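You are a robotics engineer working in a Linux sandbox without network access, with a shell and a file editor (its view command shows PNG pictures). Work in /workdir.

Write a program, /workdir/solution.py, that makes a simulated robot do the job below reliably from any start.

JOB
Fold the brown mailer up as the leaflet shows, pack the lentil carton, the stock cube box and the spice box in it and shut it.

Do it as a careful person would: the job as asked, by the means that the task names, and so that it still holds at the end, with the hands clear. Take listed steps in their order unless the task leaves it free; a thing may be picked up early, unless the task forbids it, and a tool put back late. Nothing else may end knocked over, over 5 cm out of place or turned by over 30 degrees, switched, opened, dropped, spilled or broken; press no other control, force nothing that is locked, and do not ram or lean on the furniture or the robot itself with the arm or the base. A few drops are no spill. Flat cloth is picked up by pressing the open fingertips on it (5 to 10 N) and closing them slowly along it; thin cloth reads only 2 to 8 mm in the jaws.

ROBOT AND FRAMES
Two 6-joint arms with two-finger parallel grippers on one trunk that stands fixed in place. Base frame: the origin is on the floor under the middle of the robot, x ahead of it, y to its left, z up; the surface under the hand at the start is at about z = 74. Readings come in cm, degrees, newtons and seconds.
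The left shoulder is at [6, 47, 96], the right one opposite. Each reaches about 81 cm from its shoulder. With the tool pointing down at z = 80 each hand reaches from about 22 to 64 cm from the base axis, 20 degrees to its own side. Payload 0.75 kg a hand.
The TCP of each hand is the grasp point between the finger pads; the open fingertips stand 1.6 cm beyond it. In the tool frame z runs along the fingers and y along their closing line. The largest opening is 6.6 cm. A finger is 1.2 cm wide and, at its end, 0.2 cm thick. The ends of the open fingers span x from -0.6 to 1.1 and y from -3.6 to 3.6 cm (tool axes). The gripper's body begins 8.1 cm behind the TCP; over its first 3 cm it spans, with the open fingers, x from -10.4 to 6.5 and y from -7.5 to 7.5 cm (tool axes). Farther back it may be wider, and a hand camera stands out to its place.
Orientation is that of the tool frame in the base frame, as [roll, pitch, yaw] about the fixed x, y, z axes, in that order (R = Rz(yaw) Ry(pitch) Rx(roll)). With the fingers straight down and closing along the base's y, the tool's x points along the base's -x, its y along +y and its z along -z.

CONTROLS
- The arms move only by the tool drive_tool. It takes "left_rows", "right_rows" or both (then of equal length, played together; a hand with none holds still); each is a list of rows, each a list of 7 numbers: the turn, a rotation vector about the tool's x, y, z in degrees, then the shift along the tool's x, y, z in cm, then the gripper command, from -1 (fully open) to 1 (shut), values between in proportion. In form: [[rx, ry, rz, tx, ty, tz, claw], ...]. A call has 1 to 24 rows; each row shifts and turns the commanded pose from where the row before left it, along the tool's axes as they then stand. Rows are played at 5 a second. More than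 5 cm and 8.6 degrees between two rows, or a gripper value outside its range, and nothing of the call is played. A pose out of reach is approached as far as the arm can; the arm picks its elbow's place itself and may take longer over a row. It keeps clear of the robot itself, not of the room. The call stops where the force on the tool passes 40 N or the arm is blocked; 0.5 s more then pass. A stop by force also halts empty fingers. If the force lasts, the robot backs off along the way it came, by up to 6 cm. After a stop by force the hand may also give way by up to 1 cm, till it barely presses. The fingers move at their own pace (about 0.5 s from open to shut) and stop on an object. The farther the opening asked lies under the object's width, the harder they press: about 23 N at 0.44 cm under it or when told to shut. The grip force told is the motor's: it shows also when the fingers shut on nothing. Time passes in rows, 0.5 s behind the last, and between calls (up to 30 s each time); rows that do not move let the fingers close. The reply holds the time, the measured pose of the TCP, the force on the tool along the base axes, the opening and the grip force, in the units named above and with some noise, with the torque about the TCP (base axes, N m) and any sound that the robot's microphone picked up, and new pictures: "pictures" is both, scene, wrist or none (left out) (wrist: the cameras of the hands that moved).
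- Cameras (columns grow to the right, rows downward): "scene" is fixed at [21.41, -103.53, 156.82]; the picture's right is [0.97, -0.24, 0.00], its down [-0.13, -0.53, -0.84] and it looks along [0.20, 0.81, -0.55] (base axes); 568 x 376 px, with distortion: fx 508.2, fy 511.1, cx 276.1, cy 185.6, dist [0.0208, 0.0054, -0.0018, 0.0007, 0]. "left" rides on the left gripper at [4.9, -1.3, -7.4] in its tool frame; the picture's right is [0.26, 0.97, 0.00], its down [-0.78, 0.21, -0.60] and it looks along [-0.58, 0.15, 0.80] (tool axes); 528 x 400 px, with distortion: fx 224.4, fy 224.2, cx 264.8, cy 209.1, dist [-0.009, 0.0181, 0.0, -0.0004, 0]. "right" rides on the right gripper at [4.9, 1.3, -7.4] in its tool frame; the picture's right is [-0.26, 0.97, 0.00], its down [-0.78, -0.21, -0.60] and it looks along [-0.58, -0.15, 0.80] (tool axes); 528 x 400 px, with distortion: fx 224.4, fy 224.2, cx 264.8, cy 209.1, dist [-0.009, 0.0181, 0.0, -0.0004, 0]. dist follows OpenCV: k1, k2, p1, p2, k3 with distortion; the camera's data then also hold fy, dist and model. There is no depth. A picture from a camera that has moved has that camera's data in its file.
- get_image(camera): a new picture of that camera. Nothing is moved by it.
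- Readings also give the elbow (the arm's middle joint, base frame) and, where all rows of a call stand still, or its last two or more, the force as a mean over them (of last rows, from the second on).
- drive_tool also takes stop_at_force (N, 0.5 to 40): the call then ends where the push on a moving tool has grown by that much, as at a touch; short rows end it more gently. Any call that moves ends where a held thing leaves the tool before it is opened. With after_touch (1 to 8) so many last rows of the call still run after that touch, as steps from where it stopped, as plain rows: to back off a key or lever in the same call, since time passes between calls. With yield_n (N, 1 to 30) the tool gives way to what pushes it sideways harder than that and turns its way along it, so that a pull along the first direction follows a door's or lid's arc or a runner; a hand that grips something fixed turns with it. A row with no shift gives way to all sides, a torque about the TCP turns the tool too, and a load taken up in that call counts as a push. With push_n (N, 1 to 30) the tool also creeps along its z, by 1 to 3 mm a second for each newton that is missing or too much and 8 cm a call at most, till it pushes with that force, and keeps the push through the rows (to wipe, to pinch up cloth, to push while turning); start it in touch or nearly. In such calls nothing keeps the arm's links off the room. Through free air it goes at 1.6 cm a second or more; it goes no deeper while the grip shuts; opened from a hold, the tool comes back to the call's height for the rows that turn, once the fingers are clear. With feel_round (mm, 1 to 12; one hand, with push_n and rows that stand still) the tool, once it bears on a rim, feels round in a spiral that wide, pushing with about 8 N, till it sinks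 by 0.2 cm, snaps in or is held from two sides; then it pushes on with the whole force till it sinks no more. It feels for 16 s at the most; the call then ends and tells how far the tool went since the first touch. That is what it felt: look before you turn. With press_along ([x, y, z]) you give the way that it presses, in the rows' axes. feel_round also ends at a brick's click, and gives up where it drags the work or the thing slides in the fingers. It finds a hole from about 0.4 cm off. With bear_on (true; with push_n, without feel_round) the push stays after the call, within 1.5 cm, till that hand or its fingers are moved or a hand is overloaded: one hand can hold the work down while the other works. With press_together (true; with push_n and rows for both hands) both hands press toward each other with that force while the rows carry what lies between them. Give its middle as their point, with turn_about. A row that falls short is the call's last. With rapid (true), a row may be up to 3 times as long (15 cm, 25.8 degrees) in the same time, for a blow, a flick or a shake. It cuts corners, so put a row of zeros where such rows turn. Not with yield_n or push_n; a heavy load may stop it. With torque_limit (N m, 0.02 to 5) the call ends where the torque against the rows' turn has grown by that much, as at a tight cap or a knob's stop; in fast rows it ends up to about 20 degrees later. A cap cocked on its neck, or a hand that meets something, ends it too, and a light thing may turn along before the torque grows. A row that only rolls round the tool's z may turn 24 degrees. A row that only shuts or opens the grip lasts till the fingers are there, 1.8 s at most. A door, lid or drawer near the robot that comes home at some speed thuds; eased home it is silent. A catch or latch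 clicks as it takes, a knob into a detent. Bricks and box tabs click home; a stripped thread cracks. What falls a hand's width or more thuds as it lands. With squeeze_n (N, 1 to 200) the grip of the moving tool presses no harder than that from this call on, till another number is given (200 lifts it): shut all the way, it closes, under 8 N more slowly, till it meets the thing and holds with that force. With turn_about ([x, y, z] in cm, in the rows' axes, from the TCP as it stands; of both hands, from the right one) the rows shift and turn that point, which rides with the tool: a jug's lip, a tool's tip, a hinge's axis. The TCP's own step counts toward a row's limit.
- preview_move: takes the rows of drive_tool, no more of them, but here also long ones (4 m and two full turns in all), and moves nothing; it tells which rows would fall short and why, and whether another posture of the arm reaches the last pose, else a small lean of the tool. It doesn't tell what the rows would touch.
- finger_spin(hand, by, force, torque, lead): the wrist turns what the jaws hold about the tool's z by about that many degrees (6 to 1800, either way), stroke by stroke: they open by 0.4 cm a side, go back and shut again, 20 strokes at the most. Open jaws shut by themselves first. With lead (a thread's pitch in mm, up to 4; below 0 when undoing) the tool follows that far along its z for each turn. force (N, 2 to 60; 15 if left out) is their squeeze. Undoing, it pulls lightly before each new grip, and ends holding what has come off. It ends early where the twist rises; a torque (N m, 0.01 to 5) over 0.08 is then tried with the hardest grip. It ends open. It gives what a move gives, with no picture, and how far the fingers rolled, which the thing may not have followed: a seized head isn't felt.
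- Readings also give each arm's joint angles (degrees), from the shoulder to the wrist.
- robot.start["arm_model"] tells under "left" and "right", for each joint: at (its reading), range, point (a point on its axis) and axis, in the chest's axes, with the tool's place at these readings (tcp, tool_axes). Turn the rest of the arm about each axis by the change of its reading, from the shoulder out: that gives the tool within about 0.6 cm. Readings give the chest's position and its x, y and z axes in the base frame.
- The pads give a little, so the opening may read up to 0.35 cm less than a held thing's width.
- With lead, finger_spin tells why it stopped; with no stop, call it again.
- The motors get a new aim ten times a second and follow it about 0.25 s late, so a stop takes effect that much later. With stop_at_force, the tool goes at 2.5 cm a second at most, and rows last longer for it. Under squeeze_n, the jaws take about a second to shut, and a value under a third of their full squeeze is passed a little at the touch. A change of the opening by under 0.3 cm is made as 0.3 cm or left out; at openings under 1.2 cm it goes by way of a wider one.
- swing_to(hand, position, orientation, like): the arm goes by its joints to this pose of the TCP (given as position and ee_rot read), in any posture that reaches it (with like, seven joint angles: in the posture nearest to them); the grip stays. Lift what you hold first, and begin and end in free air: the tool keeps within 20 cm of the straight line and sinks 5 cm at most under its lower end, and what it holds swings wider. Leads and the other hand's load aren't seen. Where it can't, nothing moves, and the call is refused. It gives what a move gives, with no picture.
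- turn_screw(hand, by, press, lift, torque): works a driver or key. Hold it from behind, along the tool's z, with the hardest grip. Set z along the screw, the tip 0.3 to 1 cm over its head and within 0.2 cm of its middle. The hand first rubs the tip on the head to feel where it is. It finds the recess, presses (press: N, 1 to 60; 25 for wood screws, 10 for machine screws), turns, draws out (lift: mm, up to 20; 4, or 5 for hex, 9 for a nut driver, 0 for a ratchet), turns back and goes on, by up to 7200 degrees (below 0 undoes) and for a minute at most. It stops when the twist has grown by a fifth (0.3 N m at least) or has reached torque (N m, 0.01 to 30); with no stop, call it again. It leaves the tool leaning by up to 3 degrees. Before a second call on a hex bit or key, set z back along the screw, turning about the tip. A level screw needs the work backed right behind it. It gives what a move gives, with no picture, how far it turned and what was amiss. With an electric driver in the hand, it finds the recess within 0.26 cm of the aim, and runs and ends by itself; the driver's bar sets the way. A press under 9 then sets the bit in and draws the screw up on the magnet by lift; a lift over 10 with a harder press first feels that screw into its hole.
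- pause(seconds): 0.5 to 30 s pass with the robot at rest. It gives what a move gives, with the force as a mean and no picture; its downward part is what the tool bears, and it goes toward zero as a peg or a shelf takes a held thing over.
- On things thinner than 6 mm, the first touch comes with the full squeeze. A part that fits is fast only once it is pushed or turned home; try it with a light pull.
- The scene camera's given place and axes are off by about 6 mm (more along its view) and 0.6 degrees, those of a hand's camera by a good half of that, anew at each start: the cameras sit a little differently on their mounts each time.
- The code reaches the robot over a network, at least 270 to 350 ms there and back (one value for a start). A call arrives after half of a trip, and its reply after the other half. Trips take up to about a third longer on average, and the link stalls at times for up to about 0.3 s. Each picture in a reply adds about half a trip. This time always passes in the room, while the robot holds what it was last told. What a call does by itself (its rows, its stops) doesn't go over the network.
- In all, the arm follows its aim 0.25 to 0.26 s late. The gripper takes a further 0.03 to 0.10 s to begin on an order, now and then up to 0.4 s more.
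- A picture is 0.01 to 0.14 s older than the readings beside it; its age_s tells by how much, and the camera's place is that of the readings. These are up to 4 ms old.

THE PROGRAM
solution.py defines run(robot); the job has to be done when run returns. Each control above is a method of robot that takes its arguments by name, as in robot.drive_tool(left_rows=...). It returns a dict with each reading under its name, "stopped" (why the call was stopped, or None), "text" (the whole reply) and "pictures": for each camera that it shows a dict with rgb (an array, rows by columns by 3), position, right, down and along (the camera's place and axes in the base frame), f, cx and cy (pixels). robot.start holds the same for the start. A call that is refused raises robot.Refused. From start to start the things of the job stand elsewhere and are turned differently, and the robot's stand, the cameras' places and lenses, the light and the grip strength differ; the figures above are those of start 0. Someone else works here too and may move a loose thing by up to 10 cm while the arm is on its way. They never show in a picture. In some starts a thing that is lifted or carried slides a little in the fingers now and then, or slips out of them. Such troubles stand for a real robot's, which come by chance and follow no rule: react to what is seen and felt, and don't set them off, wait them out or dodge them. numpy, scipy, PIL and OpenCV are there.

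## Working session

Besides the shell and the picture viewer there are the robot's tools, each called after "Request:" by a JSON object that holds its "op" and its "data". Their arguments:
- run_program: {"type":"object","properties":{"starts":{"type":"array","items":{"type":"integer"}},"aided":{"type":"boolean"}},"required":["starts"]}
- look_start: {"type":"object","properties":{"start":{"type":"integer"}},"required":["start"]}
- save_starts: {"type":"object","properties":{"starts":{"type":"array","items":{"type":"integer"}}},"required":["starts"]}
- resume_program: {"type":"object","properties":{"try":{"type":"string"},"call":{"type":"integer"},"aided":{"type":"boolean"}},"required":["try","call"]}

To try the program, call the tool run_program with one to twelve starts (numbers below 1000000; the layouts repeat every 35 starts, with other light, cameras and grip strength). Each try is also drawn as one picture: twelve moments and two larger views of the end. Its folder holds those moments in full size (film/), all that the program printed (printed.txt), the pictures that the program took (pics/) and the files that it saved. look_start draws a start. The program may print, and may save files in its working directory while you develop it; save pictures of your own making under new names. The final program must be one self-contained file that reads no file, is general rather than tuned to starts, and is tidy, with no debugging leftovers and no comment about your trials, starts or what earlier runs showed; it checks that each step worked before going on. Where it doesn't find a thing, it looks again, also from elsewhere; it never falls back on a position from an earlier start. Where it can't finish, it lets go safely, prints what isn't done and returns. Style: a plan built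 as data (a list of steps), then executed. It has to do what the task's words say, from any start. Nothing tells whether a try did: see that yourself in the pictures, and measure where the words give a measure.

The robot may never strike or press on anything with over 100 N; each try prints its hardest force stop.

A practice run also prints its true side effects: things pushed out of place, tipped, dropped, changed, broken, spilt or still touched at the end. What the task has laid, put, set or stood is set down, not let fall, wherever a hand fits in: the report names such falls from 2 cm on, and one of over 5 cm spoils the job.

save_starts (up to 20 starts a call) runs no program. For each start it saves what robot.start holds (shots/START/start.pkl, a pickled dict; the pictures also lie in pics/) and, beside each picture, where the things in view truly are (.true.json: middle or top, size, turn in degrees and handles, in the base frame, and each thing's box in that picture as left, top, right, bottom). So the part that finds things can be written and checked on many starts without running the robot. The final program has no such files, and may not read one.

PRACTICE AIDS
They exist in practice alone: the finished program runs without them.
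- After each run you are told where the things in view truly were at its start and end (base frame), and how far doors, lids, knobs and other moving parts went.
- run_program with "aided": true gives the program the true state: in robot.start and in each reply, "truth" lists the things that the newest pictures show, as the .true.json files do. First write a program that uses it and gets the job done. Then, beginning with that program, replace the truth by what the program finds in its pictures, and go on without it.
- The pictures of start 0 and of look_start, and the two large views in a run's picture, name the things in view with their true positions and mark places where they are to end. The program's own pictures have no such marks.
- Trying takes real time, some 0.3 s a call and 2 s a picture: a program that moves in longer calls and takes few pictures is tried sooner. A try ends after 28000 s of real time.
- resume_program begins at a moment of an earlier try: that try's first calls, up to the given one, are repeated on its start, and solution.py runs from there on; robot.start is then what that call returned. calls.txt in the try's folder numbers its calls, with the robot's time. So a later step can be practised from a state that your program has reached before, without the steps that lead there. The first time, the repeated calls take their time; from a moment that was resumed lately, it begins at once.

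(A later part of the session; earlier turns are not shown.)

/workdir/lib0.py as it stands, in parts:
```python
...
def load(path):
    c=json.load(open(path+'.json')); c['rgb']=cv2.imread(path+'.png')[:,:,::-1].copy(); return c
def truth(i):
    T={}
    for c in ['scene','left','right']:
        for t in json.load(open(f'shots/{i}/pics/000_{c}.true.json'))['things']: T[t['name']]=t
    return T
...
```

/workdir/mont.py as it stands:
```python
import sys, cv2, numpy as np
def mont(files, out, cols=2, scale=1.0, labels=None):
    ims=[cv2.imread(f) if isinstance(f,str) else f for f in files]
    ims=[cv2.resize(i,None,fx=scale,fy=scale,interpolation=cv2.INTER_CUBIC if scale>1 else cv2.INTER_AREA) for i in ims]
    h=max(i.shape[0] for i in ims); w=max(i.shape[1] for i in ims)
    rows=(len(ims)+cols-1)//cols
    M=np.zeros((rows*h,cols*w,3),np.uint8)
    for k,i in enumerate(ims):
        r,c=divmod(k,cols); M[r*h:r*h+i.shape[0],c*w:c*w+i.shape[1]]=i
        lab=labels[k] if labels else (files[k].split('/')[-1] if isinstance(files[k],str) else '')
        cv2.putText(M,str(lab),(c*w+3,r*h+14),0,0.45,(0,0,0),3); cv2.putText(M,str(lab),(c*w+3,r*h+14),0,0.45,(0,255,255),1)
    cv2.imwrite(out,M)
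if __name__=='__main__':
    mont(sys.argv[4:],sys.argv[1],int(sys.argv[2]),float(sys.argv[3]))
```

View /workdir/v/a.png

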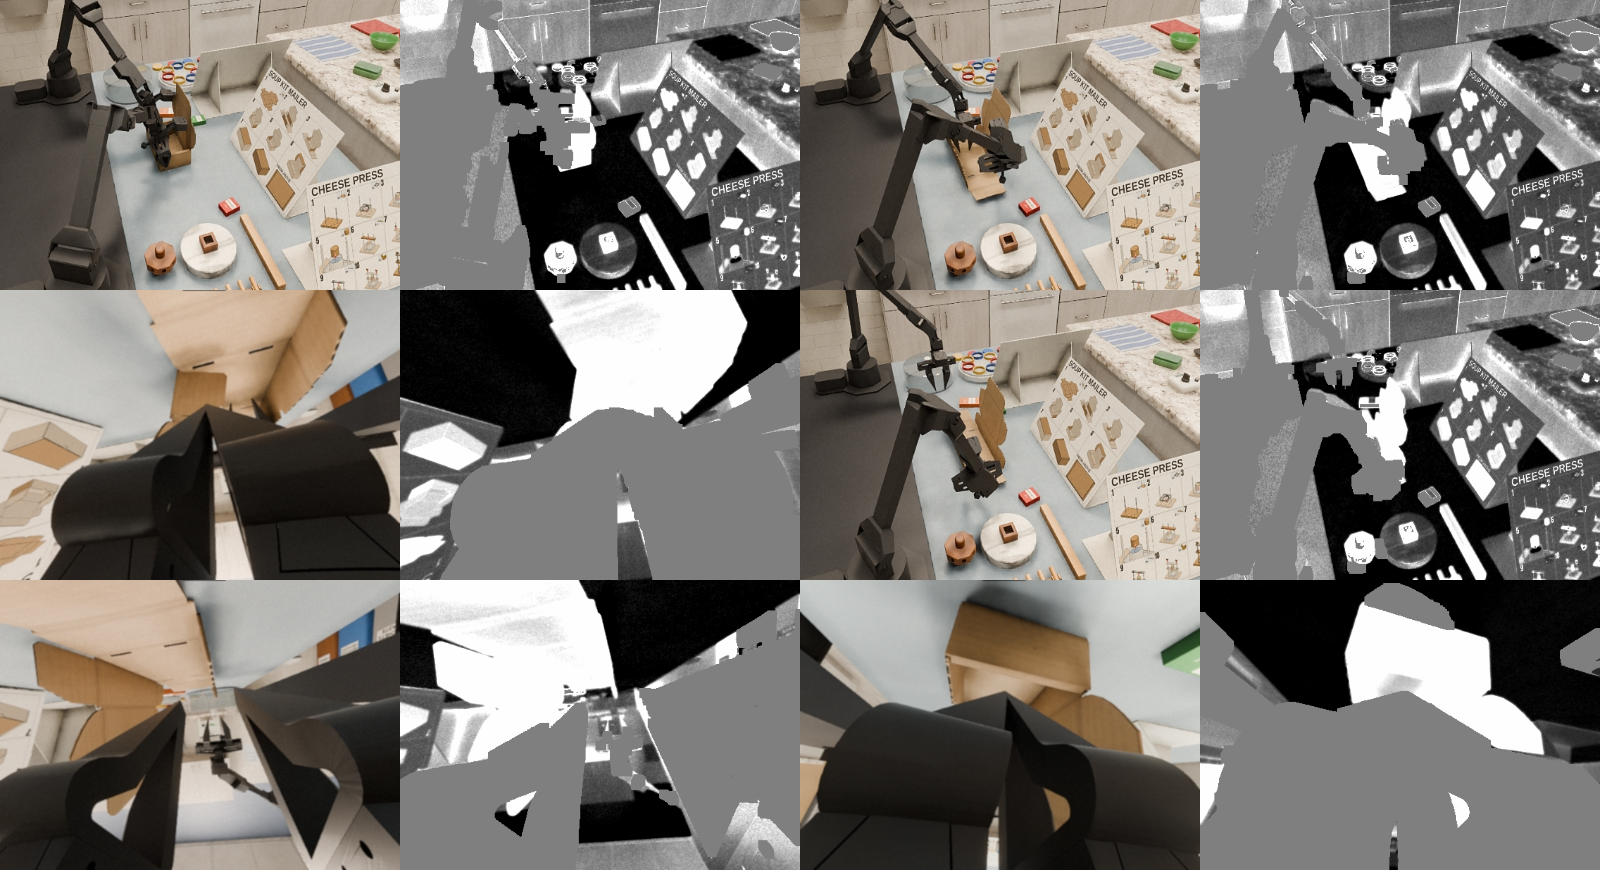

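```bash
cd /workdir && cat > t7.py <<'E'
from dry import *
from mont import mont
import lib0,json
ims=[]; H={}
for i in range(35):
    st=pickle.load(open(f'shots/{i}/start.pkl','rb'))
    for cam in ('scene','left','right'):
        rgb=np.asarray(st['pictures'][cam]['rgb'],np.uint8); hsv=cv2.cvtColor(rgb,cv2.COLOR_RGB2HSV_FULL).astype(float); h=(hsv[...,0]*360/256+60)%360-60
        for t in json.load(open(f'shots/{i}/pics/000_{cam}.true.json'))['things']:
            n=t['name']
            if n in ('lentil carton','stock cube box','spice box','brown mailer inside'):
                k=[k for k in t if 'box' in k or 'pic' in k][0]; l,tp,r,b=map(int,t[k]); sl=np.s_[max(tp,0):b,max(l,0):r]
                m=(hsv[sl][...,1]>(70 if n[0]!='b' else 30))&(hsv[sl][...,2]>70)
                if m.sum()>60: H.setdefault(n,[]).append([*np.percentile(h[sl][m],(25,50,75)),*np.percentile(hsv[sl][...,1][m]/255,(25,50,90)),np.median(hsv[sl][...,2][m])])
                if cam!='scene' and n[0]!='b' and r-l>45 and b-tp>40 and m.sum()>600 and len(ims)<32: ims.append(cv2.resize(rgb[max(tp-5,0):b+5,max(l-5,0):r+5,::-1],(160,140)))
np.set_printoptions(precision=2)
for n,v in H.items(): v=np.array(v); print(n,len(v),'\n',np.percentile(v,(3,50,97),axis=0))
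mont(ims,'v/a.png',8,1.0,['']*40)
T=[lib0.truth(i) for i in range(35)]
print(T[0]['lentil carton'])
for n in ('lentil carton','stock cube box','spice box'): print(n,{tuple(t[n]['size']) for t in T if n in t},sum(n in t for t in T))
E
python3 t7.py
```

```text
Traceback (most recent call last):
  File "/workdir/t7.py", line 12, in <module>
    k=[k for k in t if 'box' in k or 'pic' in k][0]; l,tp,r,b=map(int,t[k]); sl=np.s_[max(tp,0):b,max(l,0):r]
      ~~~~~~~~~~~~~~~~~~~~~~~~~~~~~~~~~~~~~~~~~~^^^
IndexError: list index out of range
```

View /workdir/v/a.png

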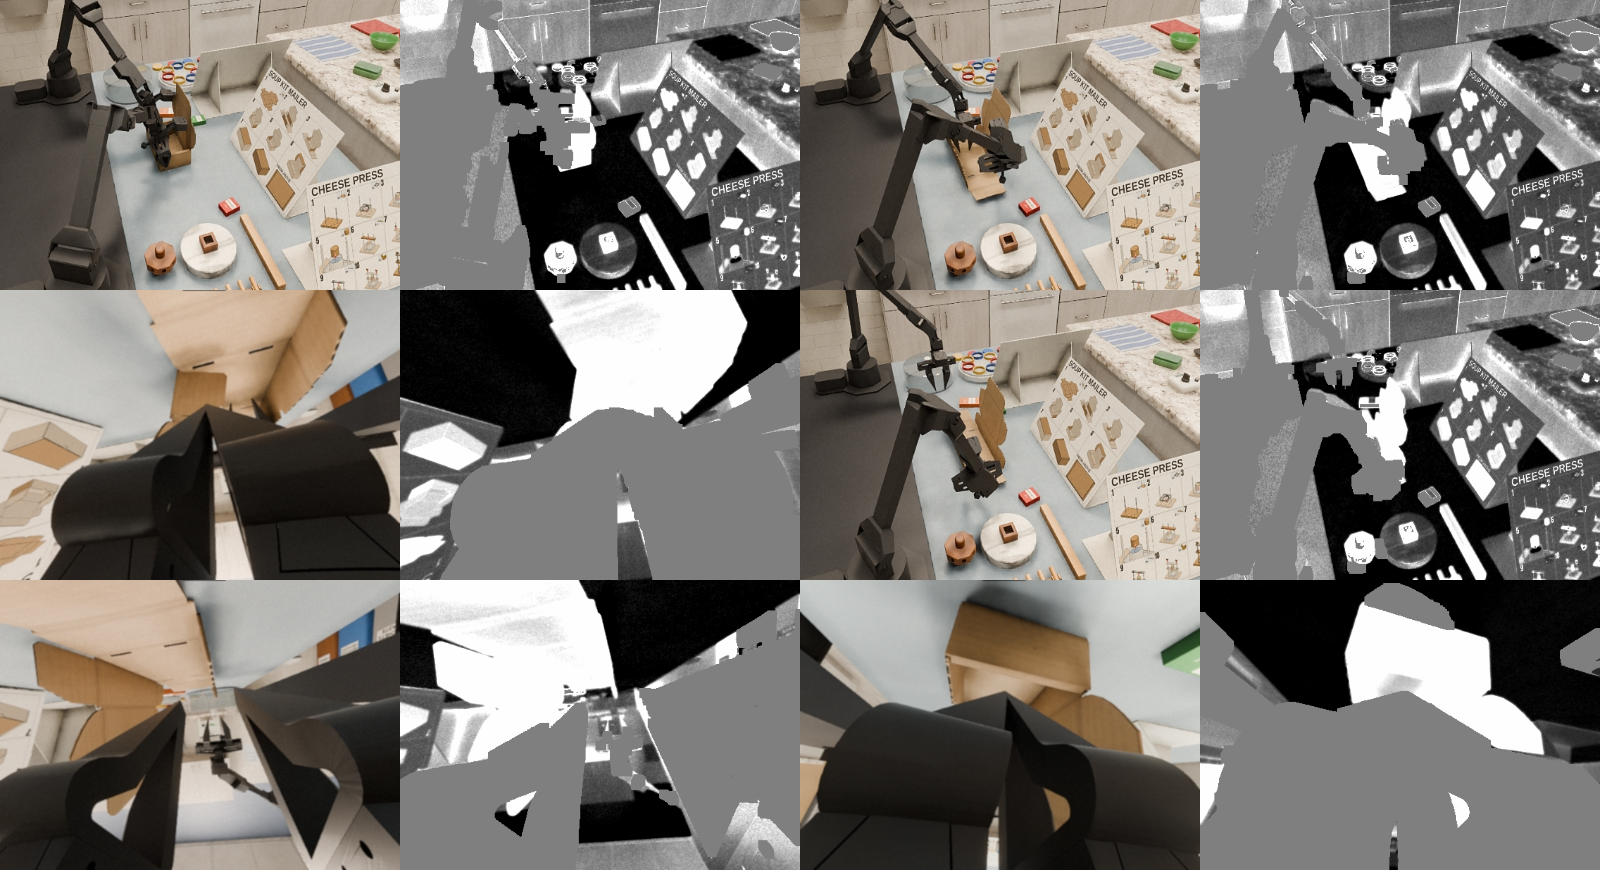

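```bash
cd /workdir && python3 -c "
import json;d=json.load(open('shots/0/pics/000_scene.true.json'));print(d.keys());print([t for t in d['things'] if t['name']=='spice box'])"
```

```text
dict_keys(['time_s', 'things'])
[{'name': 'spice box', 'centre': [50.0, -24.7, 74.9], 'size': [4.5, 5.5, 1.8], 'yaw': -76.0, 'tilt': 0, 'foot_top_z': [74.0, 75.8], 'box': [298, 277, 330, 303]}]
```

```bash
cd /workdir && sed -i "s/k=\[k for k in t if 'box' in k or 'pic' in k\]\[0\]; l,tp,r,b=map(int,t\[k\])/l,tp,r,b=map(int,t.get('box',[0,0,0,0]))/" t7.py && python3 t7.py
```

```text
lentil carton 82 
 [[ 17.48  18.28  19.69   0.29   0.3    0.43 137.72]
 [ 19.69  21.09  22.5    0.39   0.42   0.84 218.  ]
 [ 25.31  26.72  28.12   0.53   0.74   0.99 254.  ]]
stock cube box 66 
 [[ 95.17  98.37  99.84   0.28   0.29   0.31  88.85]
 [109.69 110.39 111.8    0.3    0.32   0.44 161.  ]
 [123.77 125.58 129.8    0.36   0.44   0.57 210.05]]
spice box 73 
 [[  4.22   5.62   5.62   0.35   0.39   0.48 112.08]
 [  7.03   8.44   8.44   0.44   0.51   0.84 203.  ]
 [  9.84   9.84  11.25   0.57   0.81   0.95 236.68]]
{'name': 'lentil carton', 'centre': [42.2, 25.1, 74.9], 'size': [5.0, 9.0, 1.8], 'yaw': -101.0, 'tilt': 0, 'foot_top_z': [74.0, 75.8], 'box': [543, 108, 550, 117]}
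lentil carton {(5.0, 9.0, 1.8)} 35
stock cube box {(4.5, 6.5, 1.8)} 35
spice box {(4.5, 5.5, 1.8)} 35
```

```bash
cd /workdir && cat > t7.py <<'E'
from dry import *
from mont import mont
import json
ims=[]
for i in range(35):
    st=pickle.load(open(f'shots/{i}/start.pkl','rb'))
    for cam in ('left','right'):
        rgb=np.asarray(st['pictures'][cam]['rgb'],np.uint8)
        for t in json.load(open(f'shots/{i}/pics/000_{cam}.true.json'))['things']:
            if t['name'] in ('lentil carton','spice box') and 'box' in t:
                l,tp,r,b=map(int,t['box'])
                if min(l,tp)>8 and r<520 and b<390 and r-l>30: 
                    c=rgb[tp-8:b+8,l-8:r+8]; 
                    if (c.max(2)<70).mean()<0.15:
                        hsv=cv2.cvtColor(c,cv2.COLOR_RGB2HSV_FULL).astype(float); h=(hsv[...,0]*360/256+60)%360-60
                        hh=cv2.applyColorMap(np.clip(h*6,0,255).astype(np.uint8),cv2.COLORMAP_JET); hh[hsv[...,1]<45]=0
                        ims+=[cv2.resize(c[...,::-1],(130,110)),cv2.resize(hh,(130,110))]
print(len(ims)); mont(ims[:60],'v/a.png',10,1.0,['']*60)
# card hues
import glob
for run in (44,52):
    L=pickle.load(open(glob.glob(f'runs/{run:03d}_*')[0]+'/log.pkl','rb'))
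    for l in L[:8]:
        if l['cam']=='scene': continue
        hsv=cv2.cvtColor(np.asarray(l['data']['rgb'],np.uint8),cv2.COLOR_RGB2HSV_FULL).astype(float); h=hsv[...,0]*360/256
        for lo,hi in ((0.2,0.35),(0.35,0.6),(0.6,1)):
            m=(hsv[...,1]/255>lo)&(hsv[...,1]/255<=hi)&(hsv[...,2]>75)&(h<60)
            if m.sum()>1000: print(f'{lo}:',np.percentile(h[m],(2,50,98)).round(),end=' ')
        print()
E
python3 t7.py
```

```text
98
0.2: [27. 31. 35.] 0.35: [30. 32. 34.] 0.6: [ 8. 31. 32.] 
0.2: [16. 31. 37.] 0.35: [30. 32. 34.] 0.6: [30. 31. 34.] 
0.2: [28. 31. 35.] 0.35: [30. 31. 34.] 0.6: [ 7. 31. 34.] 
0.2: [20. 30. 37.] 0.35: [28. 31. 32.] 0.6: [22. 30. 32.] 
0.2: [24. 30. 37.] 0.35: [28. 32. 34.] 0.6: [28. 31. 32.] 
0.2: [24. 30. 37.] 0.35: [28. 31. 32.] 0.6: [25. 31. 32.] 
```

View /workdir/v/a.png

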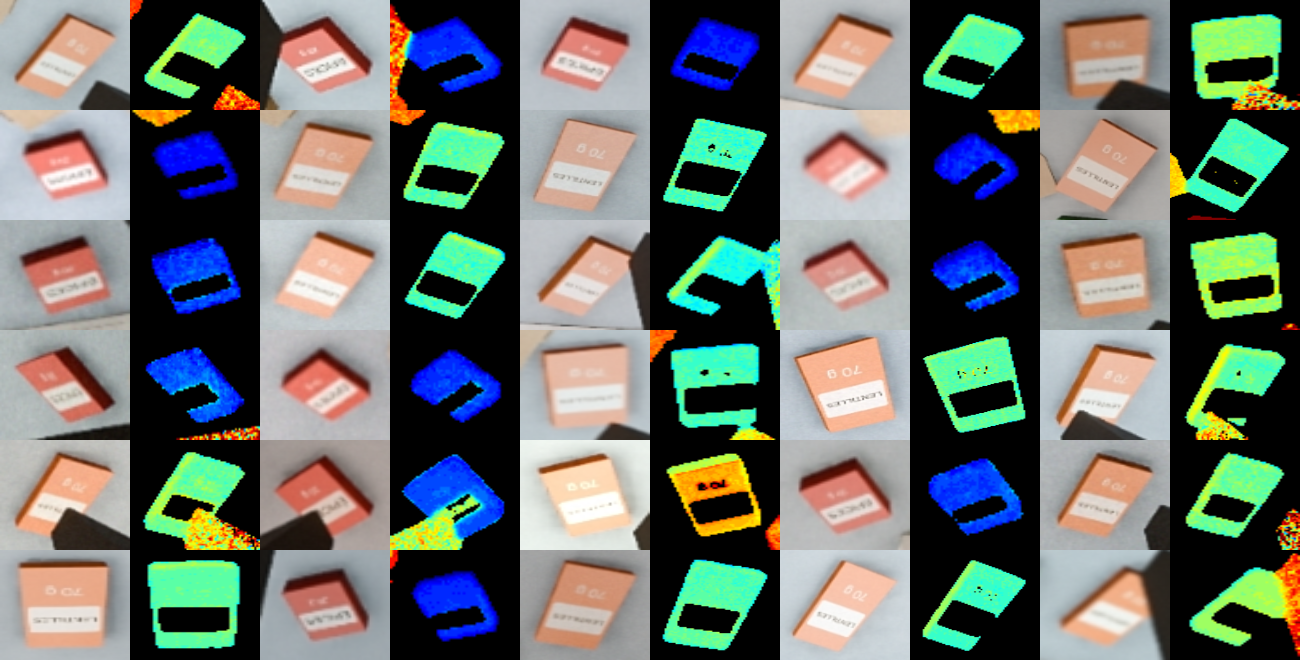

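```bash
cd /workdir && ls && wc -l src/*.py lib_exp.py dry.py && cat build.sh && cat src/a_geom.py src/b_model.py
```

```text
T0.npy
T1.npy
build.sh
dry.py
exp.py
fing.py
lay.py
lib0.py
lib_exp.py
mont.py
mv0.py
outline.py
outline2.py
ov.py
pics
rgb1.npy
runs
s1.py
shots
solution.py
src
start0
t1.py
t2.py
t3.py
t4.py
t5.py
t6.py
t7.py
v
view.py
  105 src/a_geom.py
   99 src/b_model.py
  173 src/c_cam.py
  113 src/d_arm.py
   75 src/dev.py
  152 src/e_cell.py
  117 src/f_find.py
   97 src/g_track.py
  164 lib_exp.py
   94 dry.py
 1189 total
#!/bin/bash
# build.sh [exp.py] [state.pkl]
cd /workdir; cat src/[a-z]_*.py src/dev.py lib_exp.py ${1:-exp.py} > solution.py
if [ -n "$2" ]; then python3 -c "
import base64,zlib
print();print('STATE=',base64.b64encode(zlib.compress(open('$2','rb').read())))" >> solution.py; fi
python3 -c "import ast;ast.parse(open('solution.py').read())"
"""Fold a roll-end mailer, pack three small boxes in it and shut it, with two soft arms.

Lengths are in cm and angles in degrees.  The mailer's frame has its origin on the table under the
middle of the floor panel, x toward the lid, y to the left and z up.
"""
import cv2
import numpy as np
from scipy.ndimage import map_coordinates

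TABLE = 74.0
HANDS = ("left", "right")
SIDE = {"left": 1, "right": -1}


class Failed(Exception):
    """A step could not be done."""


# ---------------------------------------------------------------- geometry

def vec(*values):
    return np.array(values, float)


def unit(v):
    v = np.asarray(v, float)
    return v / np.linalg.norm(v, axis=-1, keepdims=True)


def sind(angle):
    return np.sin(np.radians(angle))


def cosd(angle):
    return np.cos(np.radians(angle))


def turn(rotvec):
    """The rotation matrix of a rotation vector in degrees."""
    return cv2.Rodrigues(np.radians(np.asarray(rotvec, float)))[0]


def rotvec(matrix):
    return np.degrees(cv2.Rodrigues(np.ascontiguousarray(matrix))[0].ravel())


def rot_x(angle):
    return turn([angle, 0, 0])


def rot_y(angle):
    return turn([0, angle, 0])


def rot_z(angle):
    return turn([0, 0, angle])


def nearest_rotation(matrix):
    u, _, vt = np.linalg.svd(np.asarray(matrix, float))
    return u @ vt


class Frame:
    """A place with three axes."""

    def __init__(self, p=(0, 0, 0), R=None):
        self.p = np.asarray(p, float)
        self.R = np.eye(3) if R is None else R

    def __matmul__(self, other):
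        return Frame(self.p + self.R @ other.p, self.R @ other.R)

    def inverse(self):
        return Frame(-self.R.T @ self.p, self.R.T)

    def out(self, points):
        """Points of this frame, in the frame it is given in."""
        return np.asarray(points, float) @ self.R.T + self.p

    def into(self, points):
        return (np.asarray(points, float) - self.p) @ self.R

    def nudged(self, six):
        """Shifted by the first three numbers and turned by the last three, in its own axes."""
        return self @ Frame(six[:3], turn(six[3:]))

    def toward(self, other, share):
        return Frame(self.p + share * (other.p - self.p), self.R @ turn(share * rotvec(self.R.T @ other.R)))


def on_table(x, y, yaw):
    return Frame([x, y, TABLE], rot_z(yaw))


def least_squares(residuals, x, rounds=4):
    """Gauss-Newton steps; returns the solution and its information matrix."""
    x = np.array(x, float)
    for _ in range(rounds):
        r = residuals(x)
        J = np.array([residuals(x + 1e-4 * e) - r for e in np.eye(len(x))]).T / 1e-4
        information = J.T @ J
        x -= np.linalg.solve(information + 1e-9 * np.eye(len(x)), J.T @ r)
    return x, information


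# ---------------------------------------------------------------- the mailer

CARD = 0.3


def both_halves(half):
    return half + [(x, -y) for x, y in reversed(half)]


def make_panels():
    """name: (parent, a point of the crease, its axis, outline), all as the blank lies flat."""
    panels = {
        "floor": (None, None, None, both_halves([(-5.9, 9.82), (5.9, 9.82)])),
        "front": ("floor", (-5.9, 0), (0, 1, 0), both_halves([(-10.65, 0.3), (-11.05, 0.87), (-11.68, 1.05),
                                                             (-11.68, 9.5), (-5.9, 9.5)])),
        "back": ("floor", (5.9, 0), (0, -1, 0), both_halves([(5.9, 9.5), (11.7, 9.5)])),
        "lid": ("back", (11.7, 0), (0, -1, 0), both_halves([(11.7, 8.72), (23.18, 8.72)])),
        "flap": ("lid", (23.18, 0), (0, -1, 0), both_halves([(23.18, 8.25), (26.1, 8.25), (27.06, 8.05),
                                                            (27.72, 7.63), (28.17, 6.97), (28.4, 5.94)])),
    }
    ear = [(6.35, 9.5), (6.35, 14.7), (6.72, 15.03), (9.93, 15.03), (11.3, 12.55), (11.5, 9.5)]
    wing = [(12.1, 8.72), (12.3, 9.64), (12.77, 10.5), (13.76, 11.59), (15.4, 12.78), (16.97, 13.63),
            (20.83, 13.6), (22.55, 8.72)]
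    for hand, s in SIDE.items():
        for name, parent, crease, outline in (
                ("front ear", "front", 9.5, [(-x, y) for x, y in ear]),
                ("back ear", "back", 9.5, ear),
                ("outer", "floor", 9.82, [(-6.02, 9.82), (-6.02, 15.63), (6.02, 15.63), (6.02, 9.82)]),
                ("top", hand + " outer", 15.63, [(-5.68, 15.63), (-5.68, 16.32), (5.68, 16.32), (5.68, 15.63)]),
                ("inner", hand + " top", 16.32, [(-5.66, 16.32), (-5.33, 21.97), (5.33, 21.97), (5.66, 16.32)]),
                ("wing", "lid", 8.72, wing)):
            panels[f"{hand} {name}"] = (parent, (0, s * crease), (s, 0, 0), [(x, s * y) for x, y in outline])
    return panels


PANELS = make_panels()
TABS = [(x, s * 22.1) for x in (-3.1, 3.1) for s in (1, -1)]


def panel_frames(angles):
    """For each panel, the frame that takes its points from the flat blank to where they are now."""
    frames = {}
    for name, (parent, point, axis, _) in PANELS.items():
        if parent is None:
            frames[name] = Frame()
        else:
            R = turn(angles.get(name, 0.0) * np.array(axis))
            pivot = vec(*point, CARD / 2)
            frames[name] = frames[parent] @ Frame(pivot - R @ pivot, R)
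    return frames


def outline_raster(outline, scale=20):
    raster = np.zeros((50 * scale, 50 * scale), np.uint8)
    cv2.fillPoly(raster, [np.round((np.array(outline) + (15, 25)) * scale * 16).astype(np.int32)], 1, shift=4)
    return raster > 0


RASTERS = {name: outline_raster(panel[3]) for name, panel in PANELS.items()}


def in_panel(name, points):
    """Which points of the flat blank lie in this panel."""
    index = np.clip(np.round((points[..., :2] + (15, 25)) * 20), 0, 999).astype(int)
    return RASTERS[name][index[..., 1], index[..., 0]]


def panel_edges(name, step=0.45):
    """Points along a panel's outline, with the outward direction at each."""
    outline = np.c_[PANELS[name][3], np.full(len(PANELS[name][3]), CARD / 2)]
    points, outward = [], []
    for a, b in zip(outline, np.roll(outline, -1, axis=0)):
        count = max(1, int(np.linalg.norm(b - a) / step))
        normal = unit(np.cross(b - a, [0, 0, 1]))
        if in_panel(name, (a + b) / 2 + 0.15 * normal):
            normal = -normal
        for share in (np.arange(count) + 0.5) / count:
            point = a + share * (b - a)
            if not any(abs(point[0] - x) < 1.5 and abs(point[1] - y) < 0.3 for x, y in TABS):
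                points.append(point)
                outward.append(normal)
    return np.array(points), np.array(outward)


EDGES = {name: panel_edges(name) for name in PANELS}


def first_hit(frames, origin, rays):
    """How far along each ray the first panel lies (inf for none), and that panel's number."""
    depth = np.full(rays.shape[:-1], np.inf)
    which = np.full(rays.shape[:-1], -1)
    for number, (name, frame) in enumerate(frames.items()):
        start, along = frame.into(origin), rays @ frame.R
        t = (CARD / 2 - start[2]) / np.where(abs(along[..., 2]) < 1e-6, 1e-6, along[..., 2])
        hit = (t > 0) & (t < depth) & in_panel(name, start + t[..., None] * along)
        depth[hit], which[hit] = t[hit], number
    return depth, which
```

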